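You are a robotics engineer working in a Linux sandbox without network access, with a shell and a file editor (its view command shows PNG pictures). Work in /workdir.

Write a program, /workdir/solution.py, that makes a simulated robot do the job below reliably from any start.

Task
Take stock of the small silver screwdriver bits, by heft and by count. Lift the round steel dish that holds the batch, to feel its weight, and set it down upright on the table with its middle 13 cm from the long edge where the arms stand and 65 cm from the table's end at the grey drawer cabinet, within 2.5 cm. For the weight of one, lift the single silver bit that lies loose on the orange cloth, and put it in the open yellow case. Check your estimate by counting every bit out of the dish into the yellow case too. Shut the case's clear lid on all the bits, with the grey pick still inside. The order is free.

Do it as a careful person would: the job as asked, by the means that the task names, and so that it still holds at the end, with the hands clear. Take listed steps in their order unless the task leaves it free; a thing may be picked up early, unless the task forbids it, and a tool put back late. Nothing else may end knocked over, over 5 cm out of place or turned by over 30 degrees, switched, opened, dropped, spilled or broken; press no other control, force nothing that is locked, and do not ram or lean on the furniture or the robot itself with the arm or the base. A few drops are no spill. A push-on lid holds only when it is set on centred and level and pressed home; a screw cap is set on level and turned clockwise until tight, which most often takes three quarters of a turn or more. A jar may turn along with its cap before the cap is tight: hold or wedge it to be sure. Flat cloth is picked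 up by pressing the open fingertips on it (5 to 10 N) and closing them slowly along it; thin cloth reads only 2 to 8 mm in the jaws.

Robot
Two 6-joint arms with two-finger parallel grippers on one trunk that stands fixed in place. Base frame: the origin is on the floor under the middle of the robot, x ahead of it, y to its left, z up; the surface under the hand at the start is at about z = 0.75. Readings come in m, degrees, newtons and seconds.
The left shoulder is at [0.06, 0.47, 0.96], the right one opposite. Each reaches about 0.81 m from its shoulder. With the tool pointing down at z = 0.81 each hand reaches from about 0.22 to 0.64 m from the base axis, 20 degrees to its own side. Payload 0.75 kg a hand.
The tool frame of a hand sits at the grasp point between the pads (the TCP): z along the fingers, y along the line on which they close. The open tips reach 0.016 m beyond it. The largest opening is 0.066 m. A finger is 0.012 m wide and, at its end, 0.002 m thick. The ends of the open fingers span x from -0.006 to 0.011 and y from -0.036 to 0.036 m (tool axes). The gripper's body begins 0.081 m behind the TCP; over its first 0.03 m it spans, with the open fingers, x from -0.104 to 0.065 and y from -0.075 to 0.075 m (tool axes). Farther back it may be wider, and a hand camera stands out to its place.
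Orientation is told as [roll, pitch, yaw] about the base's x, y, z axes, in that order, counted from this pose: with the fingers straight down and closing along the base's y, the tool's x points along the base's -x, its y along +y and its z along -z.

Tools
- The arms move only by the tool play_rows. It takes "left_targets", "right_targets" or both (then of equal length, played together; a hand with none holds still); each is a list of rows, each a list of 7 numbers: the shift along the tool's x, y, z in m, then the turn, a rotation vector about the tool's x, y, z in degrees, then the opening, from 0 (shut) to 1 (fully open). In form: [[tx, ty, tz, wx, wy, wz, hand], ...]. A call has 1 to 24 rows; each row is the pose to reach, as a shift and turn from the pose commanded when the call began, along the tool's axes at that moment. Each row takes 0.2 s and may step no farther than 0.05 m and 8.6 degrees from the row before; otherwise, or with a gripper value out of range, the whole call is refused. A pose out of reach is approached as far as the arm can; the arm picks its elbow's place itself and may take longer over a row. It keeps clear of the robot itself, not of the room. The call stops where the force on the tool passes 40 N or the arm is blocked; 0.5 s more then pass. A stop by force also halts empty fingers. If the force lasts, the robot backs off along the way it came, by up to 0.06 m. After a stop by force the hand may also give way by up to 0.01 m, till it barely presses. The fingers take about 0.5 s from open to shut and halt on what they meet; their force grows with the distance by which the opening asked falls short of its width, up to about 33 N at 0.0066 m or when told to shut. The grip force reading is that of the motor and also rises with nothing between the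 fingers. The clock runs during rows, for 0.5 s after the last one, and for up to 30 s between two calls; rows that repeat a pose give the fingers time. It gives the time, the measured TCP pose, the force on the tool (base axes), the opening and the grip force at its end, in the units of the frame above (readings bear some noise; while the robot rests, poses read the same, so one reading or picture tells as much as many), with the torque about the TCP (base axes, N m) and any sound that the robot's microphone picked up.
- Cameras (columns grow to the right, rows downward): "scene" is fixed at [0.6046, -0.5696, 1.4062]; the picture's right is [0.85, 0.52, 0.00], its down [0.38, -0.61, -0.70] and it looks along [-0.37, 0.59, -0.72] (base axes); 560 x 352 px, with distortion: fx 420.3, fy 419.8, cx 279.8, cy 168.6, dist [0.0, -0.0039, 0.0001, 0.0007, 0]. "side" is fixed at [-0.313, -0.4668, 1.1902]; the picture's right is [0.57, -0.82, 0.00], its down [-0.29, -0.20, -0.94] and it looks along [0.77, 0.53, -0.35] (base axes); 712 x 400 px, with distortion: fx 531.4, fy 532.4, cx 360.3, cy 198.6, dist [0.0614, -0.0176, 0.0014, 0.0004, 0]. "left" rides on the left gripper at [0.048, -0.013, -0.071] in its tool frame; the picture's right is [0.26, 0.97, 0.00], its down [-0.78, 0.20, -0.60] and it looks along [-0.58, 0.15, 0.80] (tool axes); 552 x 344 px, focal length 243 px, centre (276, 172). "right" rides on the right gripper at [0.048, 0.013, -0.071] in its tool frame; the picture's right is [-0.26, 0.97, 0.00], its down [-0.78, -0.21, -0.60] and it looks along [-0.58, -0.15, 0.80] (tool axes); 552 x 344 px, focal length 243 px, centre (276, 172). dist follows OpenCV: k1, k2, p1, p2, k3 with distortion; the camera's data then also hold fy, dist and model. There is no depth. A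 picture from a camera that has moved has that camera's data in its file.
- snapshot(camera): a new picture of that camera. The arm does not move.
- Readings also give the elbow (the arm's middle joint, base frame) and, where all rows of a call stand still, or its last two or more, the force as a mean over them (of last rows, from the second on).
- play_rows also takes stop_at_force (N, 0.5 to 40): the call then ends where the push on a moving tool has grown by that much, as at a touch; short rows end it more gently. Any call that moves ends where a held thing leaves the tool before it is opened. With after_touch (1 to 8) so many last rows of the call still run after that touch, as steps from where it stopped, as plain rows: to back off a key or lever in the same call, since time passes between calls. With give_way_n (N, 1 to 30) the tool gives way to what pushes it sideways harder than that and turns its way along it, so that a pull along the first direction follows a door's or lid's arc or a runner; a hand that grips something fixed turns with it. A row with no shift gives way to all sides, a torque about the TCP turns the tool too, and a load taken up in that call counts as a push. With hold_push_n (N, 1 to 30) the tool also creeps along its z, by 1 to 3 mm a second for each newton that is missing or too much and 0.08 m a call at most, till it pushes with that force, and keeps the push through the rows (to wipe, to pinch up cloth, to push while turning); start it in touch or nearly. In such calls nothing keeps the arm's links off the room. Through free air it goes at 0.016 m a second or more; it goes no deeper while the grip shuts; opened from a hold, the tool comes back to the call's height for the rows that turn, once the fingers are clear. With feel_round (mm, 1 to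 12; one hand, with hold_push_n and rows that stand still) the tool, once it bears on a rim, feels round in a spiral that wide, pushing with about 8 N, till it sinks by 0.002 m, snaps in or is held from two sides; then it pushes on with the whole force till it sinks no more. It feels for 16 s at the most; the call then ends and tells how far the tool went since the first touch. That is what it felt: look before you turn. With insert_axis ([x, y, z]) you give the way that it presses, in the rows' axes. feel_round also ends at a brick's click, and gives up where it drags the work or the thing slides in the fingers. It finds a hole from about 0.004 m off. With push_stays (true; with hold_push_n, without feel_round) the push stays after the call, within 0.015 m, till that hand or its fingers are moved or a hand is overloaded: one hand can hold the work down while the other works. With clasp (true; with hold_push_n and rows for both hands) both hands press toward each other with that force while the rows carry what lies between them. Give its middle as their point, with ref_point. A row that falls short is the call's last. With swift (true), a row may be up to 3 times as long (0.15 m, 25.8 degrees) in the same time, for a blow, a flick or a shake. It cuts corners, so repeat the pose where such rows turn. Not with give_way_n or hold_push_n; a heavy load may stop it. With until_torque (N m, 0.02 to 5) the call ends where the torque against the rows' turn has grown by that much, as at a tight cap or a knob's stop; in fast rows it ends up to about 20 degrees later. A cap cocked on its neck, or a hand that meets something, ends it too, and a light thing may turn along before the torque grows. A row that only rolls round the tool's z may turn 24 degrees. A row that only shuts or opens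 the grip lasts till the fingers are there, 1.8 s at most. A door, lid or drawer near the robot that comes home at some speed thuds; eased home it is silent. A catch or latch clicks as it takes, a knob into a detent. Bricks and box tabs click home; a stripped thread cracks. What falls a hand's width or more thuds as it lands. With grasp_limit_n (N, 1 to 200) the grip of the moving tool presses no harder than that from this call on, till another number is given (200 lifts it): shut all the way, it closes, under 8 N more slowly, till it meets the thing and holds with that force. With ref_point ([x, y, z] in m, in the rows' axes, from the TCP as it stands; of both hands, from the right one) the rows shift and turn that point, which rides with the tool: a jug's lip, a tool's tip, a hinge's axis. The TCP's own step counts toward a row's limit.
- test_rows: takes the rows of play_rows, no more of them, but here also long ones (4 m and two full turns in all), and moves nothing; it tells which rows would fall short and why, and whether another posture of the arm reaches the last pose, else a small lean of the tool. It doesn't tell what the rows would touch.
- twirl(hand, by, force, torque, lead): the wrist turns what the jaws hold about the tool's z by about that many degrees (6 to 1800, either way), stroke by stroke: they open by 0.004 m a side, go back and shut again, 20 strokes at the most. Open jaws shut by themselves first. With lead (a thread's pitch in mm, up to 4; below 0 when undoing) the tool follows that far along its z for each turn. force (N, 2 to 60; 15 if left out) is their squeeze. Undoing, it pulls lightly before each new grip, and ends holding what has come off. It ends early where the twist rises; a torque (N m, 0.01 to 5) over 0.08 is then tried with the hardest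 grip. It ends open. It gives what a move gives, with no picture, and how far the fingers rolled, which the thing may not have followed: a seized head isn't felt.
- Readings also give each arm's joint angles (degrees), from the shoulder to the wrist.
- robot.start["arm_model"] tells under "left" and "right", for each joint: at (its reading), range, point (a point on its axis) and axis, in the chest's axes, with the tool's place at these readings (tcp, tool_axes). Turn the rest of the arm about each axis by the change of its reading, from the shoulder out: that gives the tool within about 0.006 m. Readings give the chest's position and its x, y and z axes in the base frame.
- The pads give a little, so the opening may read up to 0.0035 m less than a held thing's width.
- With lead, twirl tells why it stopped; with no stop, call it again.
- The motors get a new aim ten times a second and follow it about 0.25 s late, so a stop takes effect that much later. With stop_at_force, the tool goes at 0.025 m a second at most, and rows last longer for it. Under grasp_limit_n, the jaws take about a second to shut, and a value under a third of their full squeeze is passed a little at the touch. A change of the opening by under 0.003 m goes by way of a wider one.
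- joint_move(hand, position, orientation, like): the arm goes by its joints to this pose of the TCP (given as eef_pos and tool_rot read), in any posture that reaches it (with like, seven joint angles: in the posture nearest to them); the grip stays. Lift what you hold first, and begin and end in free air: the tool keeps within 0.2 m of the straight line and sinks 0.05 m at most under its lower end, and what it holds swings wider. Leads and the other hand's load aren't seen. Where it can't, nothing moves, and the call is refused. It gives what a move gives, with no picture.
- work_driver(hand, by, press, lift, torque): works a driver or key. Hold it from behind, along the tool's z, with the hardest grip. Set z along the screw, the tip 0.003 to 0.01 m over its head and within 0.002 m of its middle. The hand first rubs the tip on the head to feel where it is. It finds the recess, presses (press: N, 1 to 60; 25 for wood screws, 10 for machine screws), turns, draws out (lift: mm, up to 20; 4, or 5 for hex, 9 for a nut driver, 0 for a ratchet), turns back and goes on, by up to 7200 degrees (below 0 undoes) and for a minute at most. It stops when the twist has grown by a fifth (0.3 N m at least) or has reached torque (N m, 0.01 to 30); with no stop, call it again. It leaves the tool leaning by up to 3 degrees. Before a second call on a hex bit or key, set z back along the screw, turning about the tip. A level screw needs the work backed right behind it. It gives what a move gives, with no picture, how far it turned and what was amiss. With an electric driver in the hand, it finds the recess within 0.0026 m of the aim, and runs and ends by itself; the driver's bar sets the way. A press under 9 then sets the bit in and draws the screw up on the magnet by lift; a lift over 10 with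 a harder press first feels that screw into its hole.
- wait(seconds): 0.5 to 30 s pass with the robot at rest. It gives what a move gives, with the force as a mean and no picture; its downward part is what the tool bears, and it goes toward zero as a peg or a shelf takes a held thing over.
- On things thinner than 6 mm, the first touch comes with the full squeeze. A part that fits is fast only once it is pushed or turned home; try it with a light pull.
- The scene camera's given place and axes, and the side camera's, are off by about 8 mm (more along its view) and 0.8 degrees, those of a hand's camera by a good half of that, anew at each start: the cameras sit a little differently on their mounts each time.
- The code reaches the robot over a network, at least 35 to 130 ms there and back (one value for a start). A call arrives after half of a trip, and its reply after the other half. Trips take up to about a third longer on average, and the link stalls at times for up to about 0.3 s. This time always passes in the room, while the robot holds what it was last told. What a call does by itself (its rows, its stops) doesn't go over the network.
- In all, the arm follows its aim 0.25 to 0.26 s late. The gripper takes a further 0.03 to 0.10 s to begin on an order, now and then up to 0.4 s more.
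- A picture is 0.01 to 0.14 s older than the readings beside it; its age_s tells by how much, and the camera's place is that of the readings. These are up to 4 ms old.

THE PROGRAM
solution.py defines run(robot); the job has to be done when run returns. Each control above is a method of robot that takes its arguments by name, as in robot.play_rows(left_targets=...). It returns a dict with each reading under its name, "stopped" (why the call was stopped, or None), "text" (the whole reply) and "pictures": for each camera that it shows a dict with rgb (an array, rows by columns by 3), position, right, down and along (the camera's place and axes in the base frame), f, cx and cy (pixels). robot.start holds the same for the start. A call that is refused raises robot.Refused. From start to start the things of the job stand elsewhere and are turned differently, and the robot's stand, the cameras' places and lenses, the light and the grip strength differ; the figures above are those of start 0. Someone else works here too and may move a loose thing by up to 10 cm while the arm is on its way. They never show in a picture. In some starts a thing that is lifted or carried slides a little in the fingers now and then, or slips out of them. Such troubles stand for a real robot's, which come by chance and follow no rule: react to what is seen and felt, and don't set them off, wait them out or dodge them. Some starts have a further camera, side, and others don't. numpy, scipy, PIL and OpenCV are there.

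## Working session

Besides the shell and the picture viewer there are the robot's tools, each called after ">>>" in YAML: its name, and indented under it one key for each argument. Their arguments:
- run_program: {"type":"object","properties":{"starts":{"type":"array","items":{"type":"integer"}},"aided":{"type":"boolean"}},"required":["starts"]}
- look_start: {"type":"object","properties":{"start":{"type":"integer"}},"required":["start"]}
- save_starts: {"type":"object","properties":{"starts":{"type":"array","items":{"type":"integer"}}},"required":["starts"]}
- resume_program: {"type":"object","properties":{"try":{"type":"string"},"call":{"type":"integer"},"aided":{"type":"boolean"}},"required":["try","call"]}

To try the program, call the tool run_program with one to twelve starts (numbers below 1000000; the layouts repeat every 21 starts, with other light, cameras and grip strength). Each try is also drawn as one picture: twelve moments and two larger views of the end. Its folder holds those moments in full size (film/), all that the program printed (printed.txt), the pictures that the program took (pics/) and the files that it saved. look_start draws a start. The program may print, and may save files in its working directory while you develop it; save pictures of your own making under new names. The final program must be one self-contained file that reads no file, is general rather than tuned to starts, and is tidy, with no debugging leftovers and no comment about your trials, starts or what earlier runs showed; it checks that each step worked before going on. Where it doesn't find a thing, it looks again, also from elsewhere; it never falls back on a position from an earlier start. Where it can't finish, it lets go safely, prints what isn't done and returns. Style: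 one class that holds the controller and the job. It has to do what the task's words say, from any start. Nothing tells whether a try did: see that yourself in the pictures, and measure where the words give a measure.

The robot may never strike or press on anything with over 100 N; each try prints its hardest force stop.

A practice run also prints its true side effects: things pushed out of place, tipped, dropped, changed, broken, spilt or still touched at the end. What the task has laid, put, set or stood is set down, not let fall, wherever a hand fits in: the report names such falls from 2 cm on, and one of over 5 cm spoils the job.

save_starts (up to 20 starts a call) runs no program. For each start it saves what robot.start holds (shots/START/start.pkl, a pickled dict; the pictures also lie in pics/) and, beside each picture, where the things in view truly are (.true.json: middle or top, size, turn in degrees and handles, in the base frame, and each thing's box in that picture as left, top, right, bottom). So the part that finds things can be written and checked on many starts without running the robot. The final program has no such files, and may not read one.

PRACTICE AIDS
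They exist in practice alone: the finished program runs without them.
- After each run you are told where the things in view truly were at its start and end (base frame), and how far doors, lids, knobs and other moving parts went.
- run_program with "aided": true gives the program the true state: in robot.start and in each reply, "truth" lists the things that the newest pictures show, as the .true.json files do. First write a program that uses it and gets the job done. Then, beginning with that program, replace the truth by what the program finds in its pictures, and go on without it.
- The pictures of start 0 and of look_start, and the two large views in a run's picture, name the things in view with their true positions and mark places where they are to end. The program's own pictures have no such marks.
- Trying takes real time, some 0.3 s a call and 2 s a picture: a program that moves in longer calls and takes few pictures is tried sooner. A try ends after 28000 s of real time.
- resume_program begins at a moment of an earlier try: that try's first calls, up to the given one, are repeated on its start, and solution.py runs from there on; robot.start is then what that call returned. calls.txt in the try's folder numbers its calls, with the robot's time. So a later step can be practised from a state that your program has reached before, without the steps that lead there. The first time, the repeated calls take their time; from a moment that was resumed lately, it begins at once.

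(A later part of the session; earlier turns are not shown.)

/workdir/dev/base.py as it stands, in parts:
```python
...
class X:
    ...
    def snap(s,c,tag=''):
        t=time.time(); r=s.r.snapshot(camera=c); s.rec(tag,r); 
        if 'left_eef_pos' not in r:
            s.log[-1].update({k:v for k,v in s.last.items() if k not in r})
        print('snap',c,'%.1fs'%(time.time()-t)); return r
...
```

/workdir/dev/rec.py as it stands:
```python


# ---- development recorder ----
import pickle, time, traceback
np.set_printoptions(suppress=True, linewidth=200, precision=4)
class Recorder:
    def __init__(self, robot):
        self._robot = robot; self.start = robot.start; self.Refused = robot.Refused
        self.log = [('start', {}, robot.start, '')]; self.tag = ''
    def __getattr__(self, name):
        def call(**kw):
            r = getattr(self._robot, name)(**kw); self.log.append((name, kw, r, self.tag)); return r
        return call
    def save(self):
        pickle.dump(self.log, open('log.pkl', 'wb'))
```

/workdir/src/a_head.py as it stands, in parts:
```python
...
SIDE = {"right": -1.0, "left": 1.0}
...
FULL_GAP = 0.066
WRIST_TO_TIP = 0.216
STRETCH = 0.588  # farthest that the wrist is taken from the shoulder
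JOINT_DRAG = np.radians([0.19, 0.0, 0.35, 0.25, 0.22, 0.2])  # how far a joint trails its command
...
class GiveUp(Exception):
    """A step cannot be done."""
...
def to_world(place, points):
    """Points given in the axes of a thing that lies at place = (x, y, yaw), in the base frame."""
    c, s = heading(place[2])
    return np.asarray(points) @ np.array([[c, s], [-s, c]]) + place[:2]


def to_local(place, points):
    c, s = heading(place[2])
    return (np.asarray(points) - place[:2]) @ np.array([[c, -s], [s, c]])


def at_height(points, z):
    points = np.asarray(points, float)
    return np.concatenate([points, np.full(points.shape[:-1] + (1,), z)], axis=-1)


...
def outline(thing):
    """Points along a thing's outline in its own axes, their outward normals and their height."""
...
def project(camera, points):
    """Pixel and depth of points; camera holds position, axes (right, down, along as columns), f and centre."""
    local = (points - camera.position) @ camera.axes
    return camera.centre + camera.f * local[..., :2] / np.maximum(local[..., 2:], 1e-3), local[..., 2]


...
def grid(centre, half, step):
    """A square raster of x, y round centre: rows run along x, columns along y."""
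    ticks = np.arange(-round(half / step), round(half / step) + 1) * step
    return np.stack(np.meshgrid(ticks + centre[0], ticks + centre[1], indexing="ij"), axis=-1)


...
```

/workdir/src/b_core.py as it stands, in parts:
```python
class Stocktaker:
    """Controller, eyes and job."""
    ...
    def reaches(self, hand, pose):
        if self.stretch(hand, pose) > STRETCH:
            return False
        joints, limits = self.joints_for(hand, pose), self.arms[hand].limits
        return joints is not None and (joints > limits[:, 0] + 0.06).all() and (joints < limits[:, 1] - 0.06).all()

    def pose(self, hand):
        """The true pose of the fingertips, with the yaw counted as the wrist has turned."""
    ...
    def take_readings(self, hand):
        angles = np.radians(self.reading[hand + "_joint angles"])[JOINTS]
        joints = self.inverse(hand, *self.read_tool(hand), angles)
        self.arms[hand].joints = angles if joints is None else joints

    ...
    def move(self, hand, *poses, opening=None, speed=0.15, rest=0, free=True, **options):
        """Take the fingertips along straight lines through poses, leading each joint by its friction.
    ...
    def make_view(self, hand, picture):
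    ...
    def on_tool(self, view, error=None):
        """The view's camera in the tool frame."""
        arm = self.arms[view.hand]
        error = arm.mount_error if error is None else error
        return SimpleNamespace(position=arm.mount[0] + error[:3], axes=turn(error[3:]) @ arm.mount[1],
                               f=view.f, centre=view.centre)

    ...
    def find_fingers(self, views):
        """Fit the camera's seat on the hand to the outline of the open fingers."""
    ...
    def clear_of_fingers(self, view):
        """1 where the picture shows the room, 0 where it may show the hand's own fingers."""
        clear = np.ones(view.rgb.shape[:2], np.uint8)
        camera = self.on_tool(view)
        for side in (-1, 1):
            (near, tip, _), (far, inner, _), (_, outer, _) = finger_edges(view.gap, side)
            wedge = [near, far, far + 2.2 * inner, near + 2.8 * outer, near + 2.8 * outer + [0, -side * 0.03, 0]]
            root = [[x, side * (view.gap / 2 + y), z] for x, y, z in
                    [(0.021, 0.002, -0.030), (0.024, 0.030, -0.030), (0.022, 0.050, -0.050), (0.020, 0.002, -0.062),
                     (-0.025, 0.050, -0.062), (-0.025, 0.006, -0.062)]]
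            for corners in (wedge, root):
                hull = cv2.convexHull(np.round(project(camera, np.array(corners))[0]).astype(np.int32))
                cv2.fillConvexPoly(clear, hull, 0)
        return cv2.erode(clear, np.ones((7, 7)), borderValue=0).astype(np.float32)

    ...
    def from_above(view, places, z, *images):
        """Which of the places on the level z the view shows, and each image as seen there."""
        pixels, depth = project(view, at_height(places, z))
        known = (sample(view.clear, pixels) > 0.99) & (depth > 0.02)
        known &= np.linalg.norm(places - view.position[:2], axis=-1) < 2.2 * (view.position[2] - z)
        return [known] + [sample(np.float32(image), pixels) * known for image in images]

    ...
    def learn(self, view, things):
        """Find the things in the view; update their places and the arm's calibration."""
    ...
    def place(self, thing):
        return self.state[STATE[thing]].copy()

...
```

View /workdir/view/a.png

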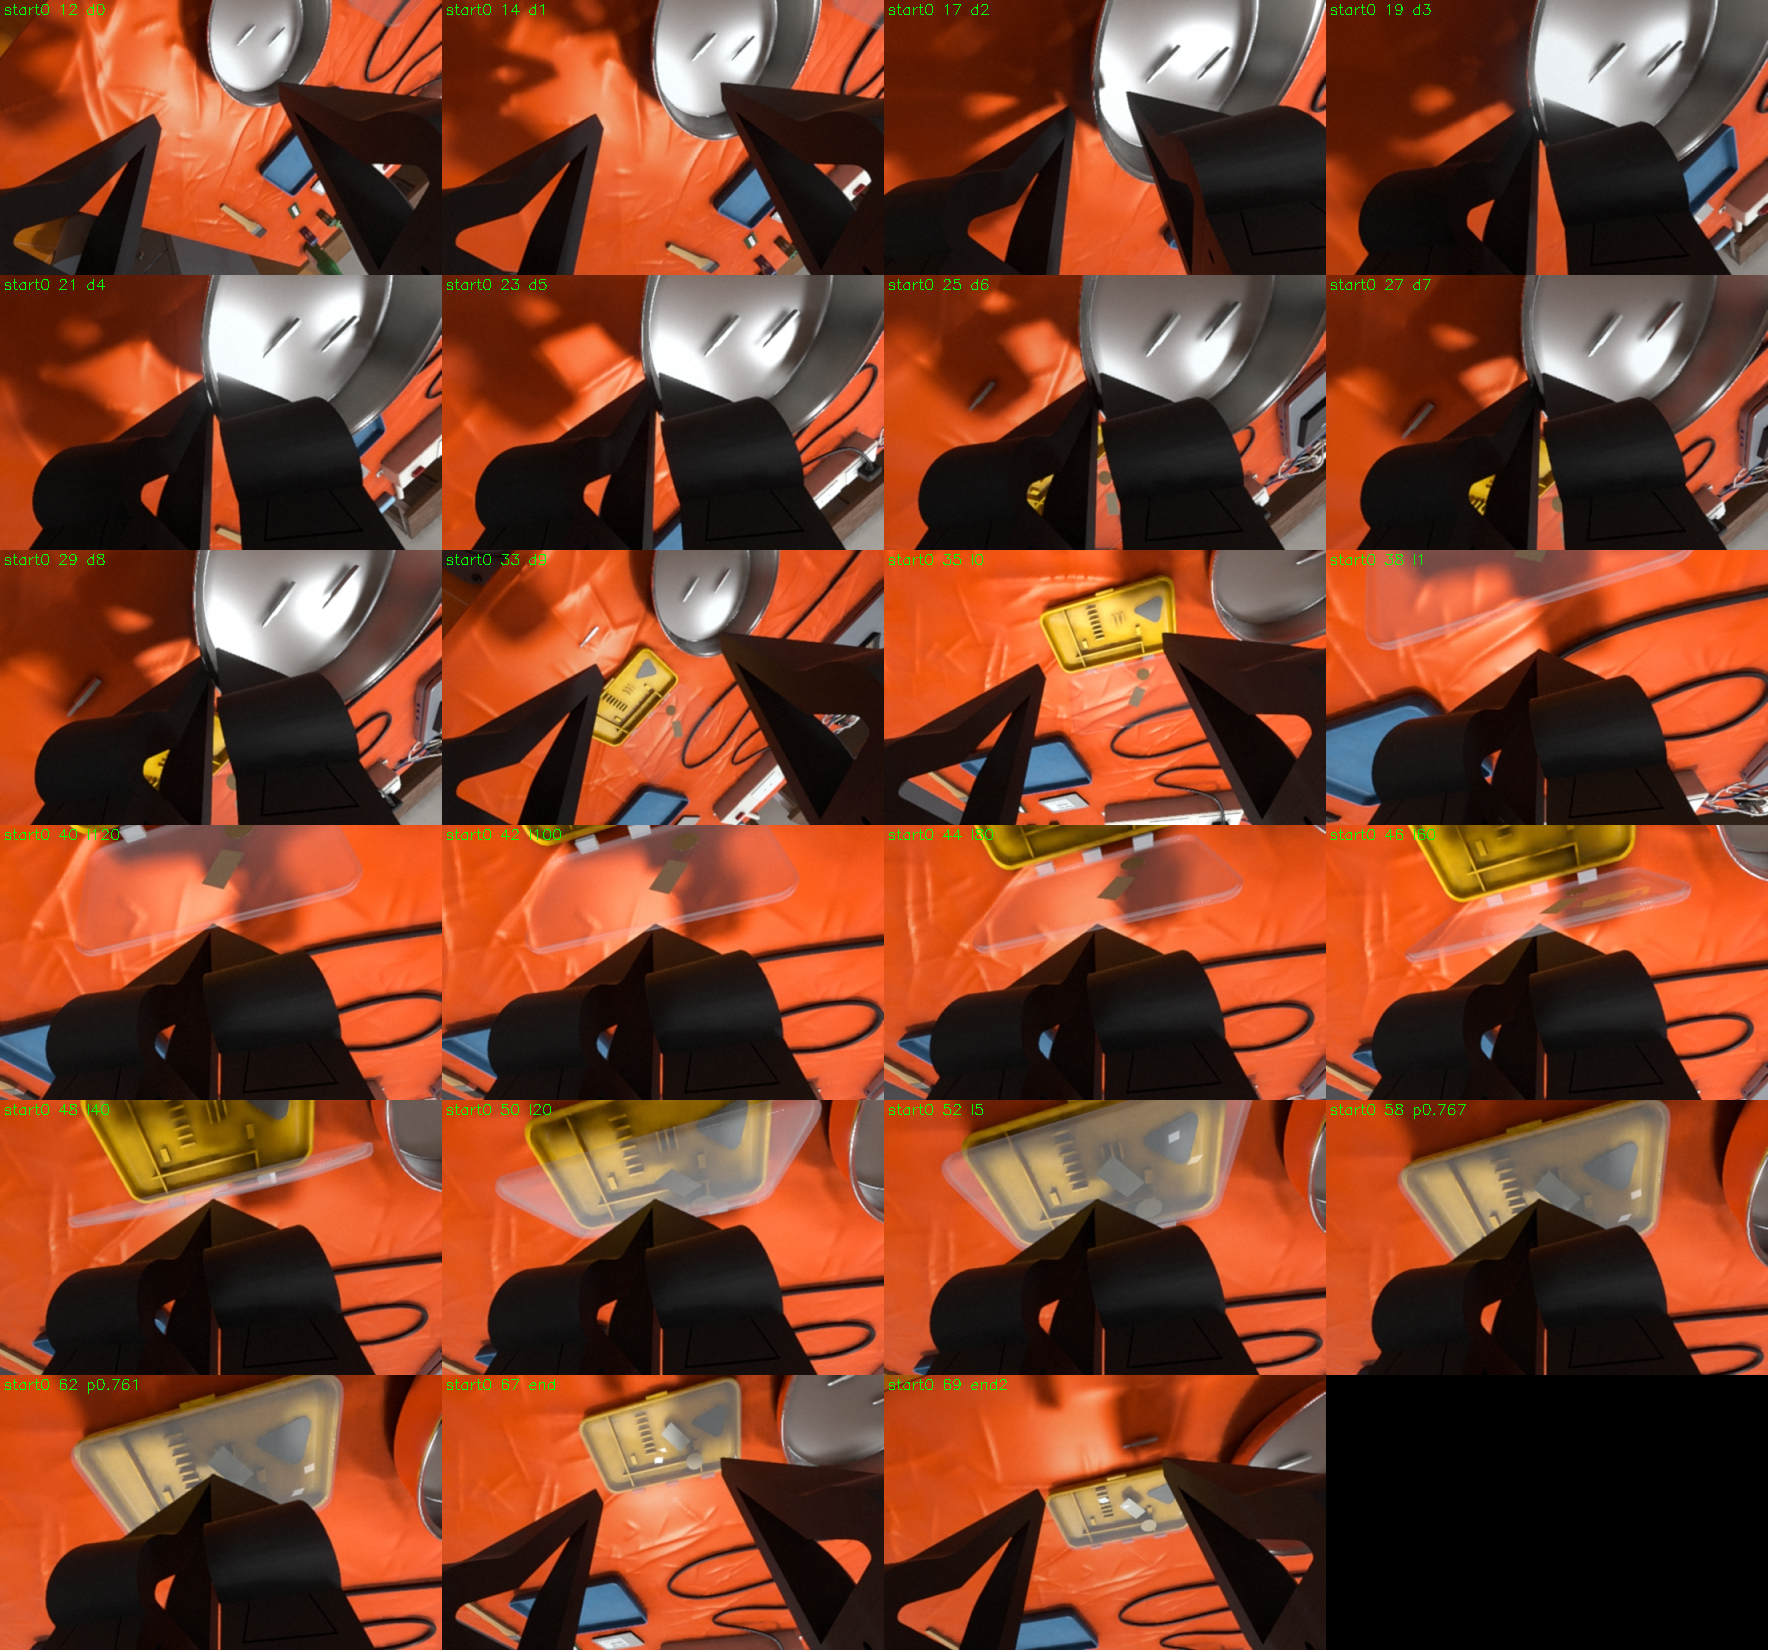

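```bash
cd /workdir && cat > dev/exp3.py <<'EOF'

def run(robot):
    import builtins
    f = open('out.txt', 'w'); print = lambda *a: builtins.print(*a, file=f, flush=True)
    R = Recorder(robot); J = Stocktaker(R)
    def go(h, *ps, **k):
        ok = J.move(h, *[np.array(p, float) for p in ps], **k)
        if not ok or 'heard' in J.reading: print(J.reading['stopped'], J.reading.get('heard'))
        return (J.pose(h) - ps[-1])[:3] * 1e3
    def truth(n): return [t for t in [l for l in R.log if l[0]=='snapshot'][-1][2]['truth'] if n in t['name']]
    def look(h, tag, things=('case', 'dish')):
        R.tag = tag; v = J.look(h, things); return v
    def lean(h, p):
        p = np.array(p, float); e = to_local(np.r_[J.arms[h].shoulder[:2], np.radians(p[3])], p[:2]); e /= np.linalg.norm(e)
        for a in range(0, 30, 2):
            q = np.r_[p[:4], a*np.sign(e[1]), 0]
            if J.reaches(h, q): return q
        raise GiveUp(str(p))
    try:
        c0 = np.array([t for t in robot.start['truth'] if 'yellow' in t['name']][0]['centre'][:2])
        h = 'right' if c0[1] < 0 else 'left'; sg = -SIDE[h]; o = 'left' if h == 'right' else 'right'
        go(o, (0.30, sg*0.38, 1.0, 0, 0, 20)); go(h, (c0[0]-0.06, c0[1], 0.95, 0, 0, 10), rest=1)
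        v = J.make_view(h, R.snapshot(camera=h)['pictures'][h])
        J.find_fingers([J.make_view(h, robot.start['pictures'][h]), v]); J.learn(v, ('case', 'dish'))
        def cp(u, v, z, yaw):
            c = J.place('case'); return lean(h, np.r_[to_world(c, [u, v]), z, np.degrees(c[2]) + yaw])
        for k, a in enumerate([(-0.06, -sg*0.02, 0.84, sg*50), (-0.02, 0, 0.82, 0), (-0.02, 0, 0.87, 0)]):
            go(h, cp(*a), rest=1); look(h, f'near{k}')
        def lp(a):
            r = np.radians(a); d = np.array([-np.cos(r), np.sin(r)]); n = np.array([np.sin(r), np.cos(r)]); p = np.array([0.0375, 0.759])
            if a >= 85:
                hh = np.interp(a, [85, 125], [0.010, 0.043]); q = p + 0.074*d + 0.012*n + [0.006 + 0.173*hh, -hh]
            else:
                q = p + np.interp(a, [0, 85], [0.048, 0.064])*d + 0.012*n + [0.006, 0]
            return cp(q[0], 0, q[1], 0)
        go(h, cp(0.115, 0, 0.86, 0), opening=0.0); go(h, cp(0.115, 0, 0.767, 0), speed=0.06); go(h, lp(131), speed=0.05); look(h, 'l1', ())
        for a in (120, 110, 100, 85, 60, 30, 3):
            e = go(h, lp(a + 5), lp(a), speed=0.05, free=False); look(h, f'l{a}', ()); print(a, lp(a)[4].round(), e.round(1), [t['now'] for t in truth('lid')], [((t['centre'][:2] - c0)*1e3, t['yaw']) for t in truth('yellow')], [t['pivot'][0] - c0[0] for t in truth('lid')])
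        go(h, cp(-0.018, 0, 0.776, 0), cp(-0.018, 0, 0.768, 0), speed=0.03, free=False)
        go(h, cp(-0.03, 0, 0.80, 0)); go(h, cp(-0.03, 0, 0.84, 0), opening=0.066, rest=1); look(h, 'end'); print(truth('lid')[0]['now'], truth('yellow')[0]['centre'][:2] - c0)
    except Exception:
        traceback.print_exc()
    finally:
        R.save()
EOF
cat src/a_head.py src/b_core.py dev/rec.py dev/exp3.py > solution.py
```

```text
(no output)
```

>>> run_program:
  starts: [0,1,8]
  aided: true

```text
start 0: the program ran to its end; ended at 34 s after 31 calls; force stops 0; side effects: none; picture: runs/007_start0/film.png
truly, at the start (base frame, m): steel parts dish middle [0.38, -0.25, 0.771], turned -90.0 degrees; orange work table top [0.69, 0.372, 0.75], turned -90.0 degrees; driver bit middle [0.316, -0.03, 0.752], turned -90.0 degrees; yellow bit case middle [0.399, -0.06, 0.756], turned -90.0 degrees; driver bit middle [0.396, -0.235, 0.766], turned -90.0 degrees; driver bit middle [0.366, -0.265, 0.766], turned -90.0 degrees; bit case lid middle [0.465, -0.06, 0.786], turned to 125.3 degrees (shut 0.0, open 180.0); plastic opening pick middle [0.393, -0.019, 0.755], turned -90.0 degrees; blue parts tray middle [0.62, -0.27, 0.759], turned -87.0 degrees
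truly, at the end (base frame, m): steel parts dish middle [0.38, -0.25, 0.771], turned -90.0 degrees; orange work table top [0.69, 0.372, 0.75], turned -90.0 degrees; driver bit middle [0.316, -0.03, 0.752], turned -90.0 degrees; yellow bit case middle [0.397, -0.06, 0.756], turned -90.0 degrees; driver bit middle [0.396, -0.235, 0.766], turned -90.0 degrees; driver bit middle [0.366, -0.265, 0.766], turned -90.0 degrees; bit case lid middle [0.398, -0.06, 0.766], turned to 0.1 degrees (shut 0.0, open 180.0); plastic opening pick middle [0.392, -0.019, 0.755], turned -90.0 degrees; hair dryer cord middle [0.626, 0.108, 0.756]; blue parts tray middle [0.62, -0.27, 0.759], turned -87.0 degrees
truly, parts that move: bit case lid turns from 0 (shut) to 180 (open) degrees: 125.3 at the start, 0.1 to 125.3 on the way, 0.1 at the end; socket box switch turns from -12 (shut) to 12 (open) degrees: 12 at the start, 12 to 12 on the way, 12 at the end

start 1: the program ran to its end; ended at 33 s after 31 calls; force stops 0; side effects: none; picture: runs/007_start1/film.png
truly, at the start (base frame, m): steel parts dish middle [0.38, -0.15, 0.771], turned -90.0 degrees; driver bit middle [0.316, 0.07, 0.752], turned -90.0 degrees; yellow bit case middle [0.399, 0.04, 0.756], turned -90.0 degrees; driver bit middle [0.396, -0.135, 0.766], turned -90.0 degrees; driver bit middle [0.366, -0.165, 0.766], turned -90.0 degrees; bit case lid middle [0.465, 0.04, 0.786], turned to 125.3 degrees (shut 0.0, open 180.0); plastic opening pick middle [0.393, 0.081, 0.755], turned -90.0 degrees; blue parts tray middle [0.62, -0.17, 0.759], turned -87.0 degrees; hair dryer cord middle [0.626, 0.208, 0.756]
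truly, at the end (base frame, m): steel parts dish middle [0.38, -0.15, 0.771], turned -90.0 degrees; orange work table top [0.69, 0.472, 0.75], turned -90.0 degrees; driver bit middle [0.316, 0.07, 0.752], turned -90.0 degrees; yellow bit case middle [0.395, 0.039, 0.756], turned -89.0 degrees; driver bit middle [0.396, -0.135, 0.766], turned -90.0 degrees; driver bit middle [0.366, -0.165, 0.766], turned -90.0 degrees; bit case lid middle [0.396, 0.039, 0.766], turned to -0.0 degrees (shut 0.0, open 180.0); plastic opening pick middle [0.388, 0.08, 0.755], turned -89.0 degrees; hair dryer cord middle [0.626, 0.208, 0.756]; blue parts tray middle [0.62, -0.17, 0.759], turned -87.0 degrees; dusting brush middle [0.644, -0.37, 0.754], turned -6.0 degrees
truly, parts that move: bit case lid turns from 0 (shut) to 180 (open) degrees: 125.3 at the start, -0 to 125.3 on the way, -0 at the end; socket box switch turns from -12 (shut) to 12 (open) degrees: 12 at the start, 12 to 12 on the way, 12 at the end

start 8: the program ran to its end; ended at 33 s after 31 calls; force stops 0; side effects: none; picture: runs/007_start8/film.png
truly, at the start (base frame, m): steel parts dish middle [0.33, -0.1, 0.771], turned -90.0 degrees; driver bit middle [0.266, 0.12, 0.752], turned -90.0 degrees; yellow bit case middle [0.349, 0.09, 0.756], turned -90.0 degrees; driver bit middle [0.346, -0.085, 0.766], turned -90.0 degrees; driver bit middle [0.316, -0.115, 0.766], turned -90.0 degrees; bit case lid middle [0.415, 0.09, 0.786], turned to 125.3 degrees (shut 0.0, open 180.0); plastic opening pick middle [0.343, 0.131, 0.755], turned -90.0 degrees; hair dryer cord middle [0.576, 0.258, 0.756]; blue parts tray middle [0.57, -0.12, 0.759], turned -87.0 degrees
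truly, at the end (base frame, m): steel parts dish middle [0.33, -0.1, 0.771], turned -90.0 degrees; orange work table top [0.64, 0.523, 0.75], turned -90.0 degrees; driver bit middle [0.266, 0.12, 0.752], turned -90.0 degrees; yellow bit case middle [0.348, 0.09, 0.756], turned -90.0 degrees; driver bit middle [0.346, -0.085, 0.766], turned -90.0 degrees; driver bit middle [0.316, -0.115, 0.766], turned -90.0 degrees; bit case lid middle [0.349, 0.09, 0.766], turned to 0.0 degrees (shut 0.0, open 180.0); plastic opening pick middle [0.342, 0.132, 0.755], turned -90.0 degrees; hair dryer cord middle [0.576, 0.258, 0.756]; blue parts tray middle [0.57, -0.12, 0.759], turned -87.0 degrees; dusting brush middle [0.594, -0.319, 0.754], turned -6.0 degrees
truly, parts that move: bit case lid turns from 0 (shut) to 180 (open) degrees: 125.3 at the start, 0 to 125.3 on the way, 0 at the end; socket box switch turns from -12 (shut) to 12 (open) degrees: 12 at the start, 12 to 12 on the way, 12 at the end
```

```bash
cd /workdir && cat runs/007_start*/out.txt | cut -c1-150
```

```text
120 4.0 [-0.2 -0.8  0.2] [123.1] [(array([-1.,  0.]), -90.0)] [np.float64(0.03799999999999998)]
110 2.0 [-0.5 -0.3  0.6] [113.1] [(array([-1.,  0.]), -90.0)] [np.float64(0.03699999999999998)]
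100 0.0 [ 0.1 -0.6  0.8] [103.2] [(array([-1.,  0.]), -90.0)] [np.float64(0.03699999999999998)]
85 0.0 [-0.  -0.9  1.1] [88.6] [(array([-2.,  0.]), -90.0)] [np.float64(0.03699999999999998)]
60 0.0 [ 0.2 -0.5  2.4] [64.8] [(array([-2.,  0.]), -90.0)] [np.float64(0.03699999999999998)]
30 0.0 [-0.7  0.7  3.1] [35.9] [(array([-2.,  0.]), -90.0)] [np.float64(0.03699999999999998)]
3 0.0 [ 0.2 -1.   3. ] [10.1] [(array([-2.,  0.]), -90.0)] [np.float64(0.03699999999999998)]
None click
0.1 [-0.002  0.   ]
120 -8.0 [-2.1 -2.   0.9] [122.2] [(array([-3., -1.]), -89.0)] [np.float64(0.035999999999999976)]
110 -6.0 [-1.5 -1.3 -2.7] [113.8] [(array([-4., -1.]), -89.0)] [np.float64(0.033999999999999975)]
100 -4.0 [-2.  -1.4 -3.3] [103.0] [(array([-4., -1.]), -89.0)] [np.float64(0.033999999999999975)]
85 -0.0 [-2.  -1.6 -3. ] [87.7] [(array([-4., -1.]), -89.0)] [np.float64(0.033999999999999975)]
60 -0.0 [-1.1 -1.2 -2.4] [63.1] [(array([-4., -1.]), -89.0)] [np.float64(0.033999999999999975)]
30 -0.0 [-0.3 -0.4 -1.7] [33.0] [(array([-4., -1.]), -89.0)] [np.float64(0.033999999999999975)]
3 -0.0 [-0.7  0.9  1.7] [8.9] [(array([-4., -1.]), -89.0)] [np.float64(0.033999999999999975)]
None click
-0.0 [-0.004 -0.001]
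120 -0.0 [1.6 0.4 1.9] [125.0] [(array([0., 0.]), -90.0)] [np.float64(0.038000000000000034)]
110 -0.0 [1.5 0.5 2.1] [114.5] [(array([0., 0.]), -90.0)] [np.float64(0.038000000000000034)]
100 -0.0 [0.6 0.1 2.1] [103.5] [(array([0., 0.]), -90.0)] [np.float64(0.038000000000000034)]
85 -0.0 [0.8 1.  2.9] [88.6] [(array([-1.,  0.]), -90.0)] [np.float64(0.038000000000000034)]
60 -0.0 [1.1 0.3 3.6] [64.7] [(array([-1.,  0.]), -90.0)] [np.float64(0.038000000000000034)]
30 -0.0 [1.3 0.3 5. ] [37.7] [(array([-1.,  0.]), -90.0)] [np.float64(0.038000000000000034)]
3 -0.0 [-0.3 -0.4  3.9] [10.4] [(array([-1.,  0.]), -90.0)] [np.float64(0.038000000000000034)]
None click
0.0 [-0.001  0.   ]
```

```bash
cd /workdir && cat > dev/lib.py <<'EOF'
import sys,time,pickle,glob,numpy as np,cv2
from types import SimpleNamespace
np.set_printoptions(suppress=True,linewidth=200,precision=2,formatter={'float':lambda v:'%6.1f'%v})
src=''.join(open(f).read() for f in sorted(glob.glob('/workdir/src/*.py')));exec(compile(src,'core','exec'))
def snaps(run):
    """start, and (index, tag, hand, last reading, reply) for each snapshot"""
    L=pickle.load(open(f'/workdir/runs/{run}/log.pkl','rb'))
    if isinstance(L[0],dict): return L[0],[(i,r['tag'],r['tag'][:-1],r,r) for i,r in enumerate(L) if 'taken' in r]
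    out=[];last=L[0][2]
    for i,(n,kw,r,tag) in enumerate(L):
        if n=='snapshot': out.append((i,tag,kw['camera'],last,r))
        elif 'left_eef_pos' in r: last=r
    return L[0][2],out
def views(run):
    start,S=snaps(run);J=Stocktaker(SimpleNamespace(start=start));done=set()
    for i,tag,h,last,r in S:
        J.reading=last;J.take_readings(h);v=J.make_view(h,r['pictures'][h]);v.tag=tag;v.index=i;v.truth=r.get('truth');v.run=run
        if h not in done: J.find_fingers([J.make_view(h,start['pictures'][h]),v]);done.add(h)
        yield J,v
def sheet(out,ims,n):
    h=max(i.shape[0] for i in ims);w=max(i.shape[1] for i in ims)
    M=np.zeros((h*((len(ims)+n-1)//n),w*n,3),np.uint8)
    for k,i in enumerate(ims): M[k//n*h:k//n*h+i.shape[0],k%n*w:k%n*w+i.shape[1]]=i
    cv2.imwrite(out,M)
def bgr(v): return (np.clip(v.rgb[:,:,::-1],0,1)*255).astype(np.uint8).copy()
def overlay(J,v):
    im=bgr(v)
    cs,_=cv2.findContours(np.uint8(v.clear),cv2.RETR_LIST,cv2.CHAIN_APPROX_NONE);cv2.drawContours(im,cs,-1,(255,0,255),1)
    for t in('table','case','dish'):
        p,n,z=outline(t);u,d=project(v,at_height(to_world(J.place(t),p),z))
        for a in u[(d>0.02)&(np.abs(u).max(1)<2000)]:cv2.circle(im,tuple(np.round(a).astype(int).tolist()),1,(0,255,0) if t in v.found or t=='table' else (255,128,0),-1)
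    cv2.putText(im,f'{v.run[:3]}_{v.run[9:]} {v.index} {v.tag}',(3,14),0,0.5,(0,255,255),1)
    return im
EOF
cat > dev/fitmask.py <<'EOF'
exec(open('dev/lib.py').read())
D=[]
for run in ['005_start0','005_start8','005_start14','006_start0','006_start1','004_start3','004_start4']:
    for J,v in views(run):
        if len(D) and abs(v.gap-0.066)<0.002 and np.random.rand()<0.7: continue
        r,g,b=cv2.split(v.rgb)
        lab=np.where((r>0.45)&(r-b>0.25),-1.,np.where(r<0.2,1.,0))[::2,::2].astype(np.float32)
        D.append((J.on_tool(v),v.gap,lab,bgr(v)))
print(len(D))
P=[np.array([(9,0,16),(-1.4,0,16),(-24.6,6.2,-50),(19.6,32,-45.6),(19.6,2,-45.6)],float),
   np.array([(17,2,-30),(18,30,-30),(16,50,-50),(16,2,-62),(-25,50,-62),(-25,3,-62),(-10,0,-40)],float)]
def mask(P,cam,gap,sc=2):
    m=np.zeros((344//sc,552//sc),np.uint8)
    for s in(-1,1):
        for p in P:
            q=(p*1e-3+[0,gap/2,0])*[1,s,1]
            cv2.fillConvexPoly(m,cv2.convexHull(np.round(np.clip(project(cam,q)[0],-5000,5000)/sc*8).astype(np.int32)),1,shift=3)
    return m
def cost(P):
    c=0
    for cam,gap,lab,_ in D:
        m=mask(P,cam,gap);near=cv2.dilate(m,np.ones((13,13)))
        c+=((lab<0)&(m>0)).sum()+2.5*((lab>0)&(m==0)&(N[id(lab)])).sum()
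    return c/len(D)
N={id(lab):cv2.dilate(mask(P,cam,gap),np.ones((13,13)))>0 for cam,gap,lab,_ in D}
best=cost(P);t=time.time()
for step in(4,4,2,2,1,1):
    for k in(0,1):
        for i in range(2 if k==0 else 0,len(P[k])):
            for a in range(3):
                for s in(step,-step):
                    Q=[p.copy() for p in P];Q[k][i,a]+=s;c=cost(Q)
                    if c<best-0.3: best,P=c,Q;break
    print(step,best,time.time()-t)
print([np.round(p).astype(int).tolist() for p in P])
ims=[]
for cam,gap,lab,im in D[::len(D)//12][:12]:
    cs,_=cv2.findContours(mask(P,cam,gap,1),cv2.RETR_LIST,cv2.CHAIN_APPROX_NONE);cv2.drawContours(im,cs,-1,(0,255,0),1);ims.append(cv2.resize(im,None,fx=.75,fy=.75))
sheet('view/a.png',ims,4)
EOF
python dev/fitmask.py
```

```text
118
4 2613.2203389830506 1.551757574081421
4 2511.89406779661 3.27325439453125
2 2443.2203389830506 6.162038087844849
2 2439.080508474576 9.38286304473877
1 2421.8177966101694 12.220880031585693
1 2408.427966101695 14.648491144180298
[[[9, 0, 16], [-1, 0, 16], [-25, 6, -53], [20, 31, -47], [25, 6, -51]], [[19, 5, -34], [18, 41, -36], [16, 43, -46], [12, 6, -62], [-18, 52, -72], [-27, 7, -54], [-10, 8, -40]]]
```

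View /workdir/view/a.png

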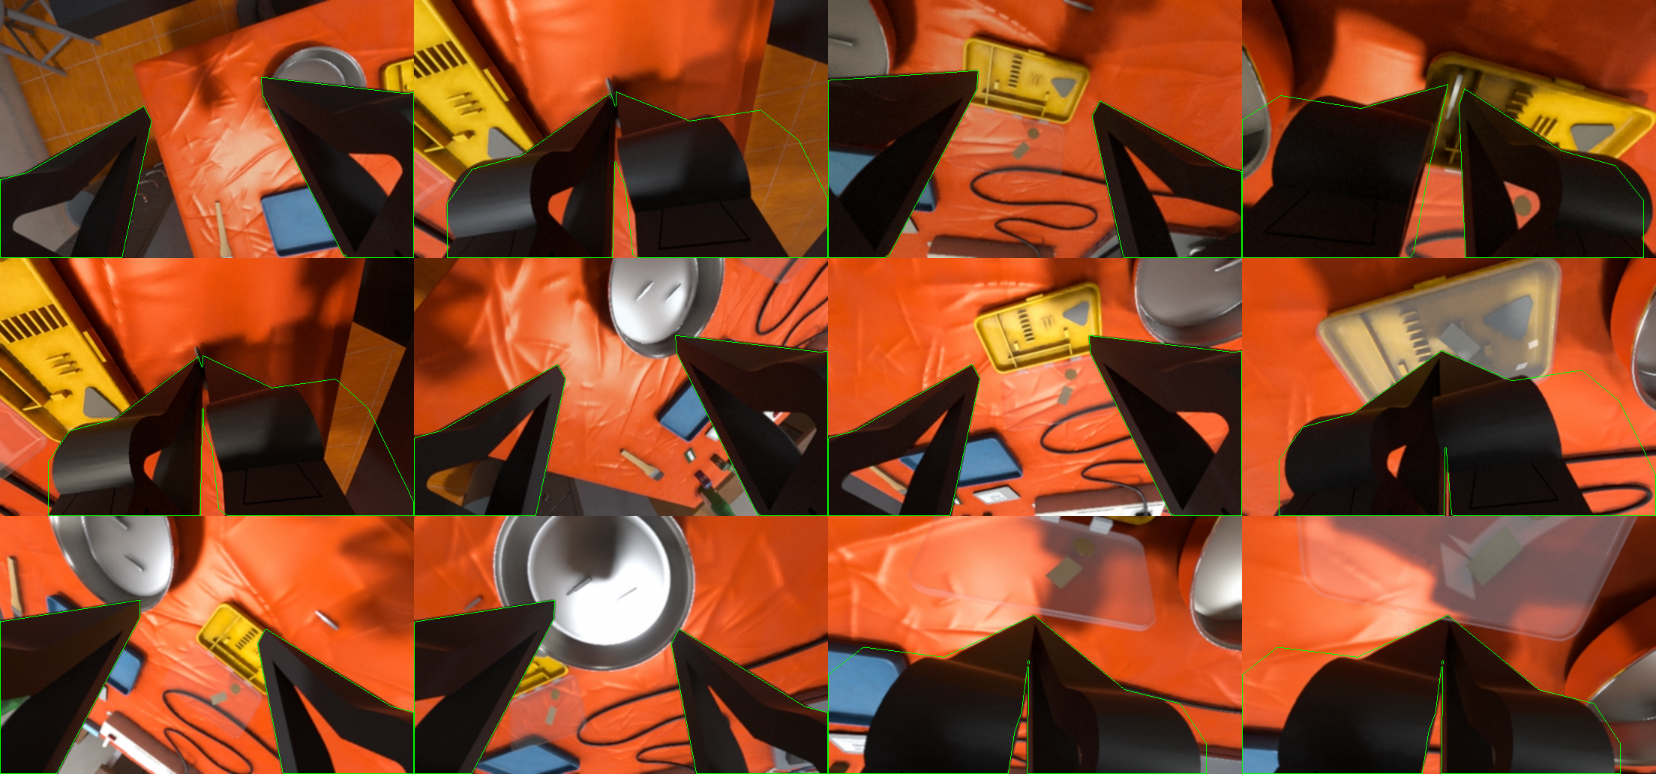

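```bash
cd /workdir && python - <<'EOF'
import re
a=open('src/a_head.py').read()
a=a.replace('''WRIST_TO_TIP = 0.216
''','''FINGER_HULLS = [  # two convex bodies that cover a finger: tool frame, mm, y counted from its pad
    [(9, 0, 16), (-1.4, 0, 16), (-25, 6, -53), (20, 31, -47), (25, 6, -51)],
    [(19, 5, -34), (18, 41, -36), (16, 43, -46), (12, 6, -62), (-18, 52, -72), (-27, 7, -54), (-10, 8, -40)]]
WRIST_TO_TIP = 0.216
''')
open('src/a_head.py','w').write(a)
b=open('src/b_core.py').read()
i=b.index('        for side in (-1, 1):\n            (near, tip');j=b.index('        return cv2.erode(clear')
b=b[:i]+'''        for side, corners in product((-1, 1), FINGER_HULLS):
            corners = (np.array(corners) / 1000 + [0, view.gap / 2, 0]) * [1, side, 1]
            cv2.fillConvexPoly(clear, cv2.convexHull(np.round(project(camera, corners)[0]).astype(np.int32)), 0)
'''+b[j:]
open('src/b_core.py','w').write(b)
EOF
cat > dev/crops.py <<'EOF'
exec(open('dev/lib.py').read())
out={'cloth':[],'dish':[],'case':[]}
for run in ['004_start1','004_start2','004_start3','004_start4','004_start8','004_start14','005_start0','005_start1','005_start8','005_start14','006_start0','006_start1']:
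    for J,v in views(run):
        J.learn(v,('case','dish') if v.gap>0.06 else ())
        if v.gap<0.06: continue
        T={t['name']:t for t in v.truth}
        for t in v.truth:
            if t['name']!='driver bit':continue
            z=t['centre'][2];kind='dish' if z>0.76 else 'case' if z>0.754 else 'cloth'
            ref='dish' if kind=='dish' else 'case';n={'dish':'steel parts dish','case':'yellow bit case'}[ref]
            if ref not in v.found or n not in T: continue
            p=J.place(ref)[:2]+np.subtract(t['centre'][:2],T[n]['centre'][:2])
            g=grid(p,0.028,0.0005);k,*c=J.from_above(v,g,z,*cv2.split(v.rgb))
            if k.mean()<0.7: continue
            im=(np.dstack(c[::-1])*255).astype(np.uint8);cv2.putText(im,'%d'%(1e3*np.linalg.norm(v.position-[*p,z])),(1,10),0,0.35,(0,255,0),1);out[kind].append(im)
print({k:len(v) for k,v in out.items()})
sheet('view/a.png',out['cloth'][::2][:45]+out['dish'][::1][:90]+out['case'][:15],15)
EOF
python dev/crops.py
```

```text
{'cloth': 63, 'dish': 136, 'case': 5}
```

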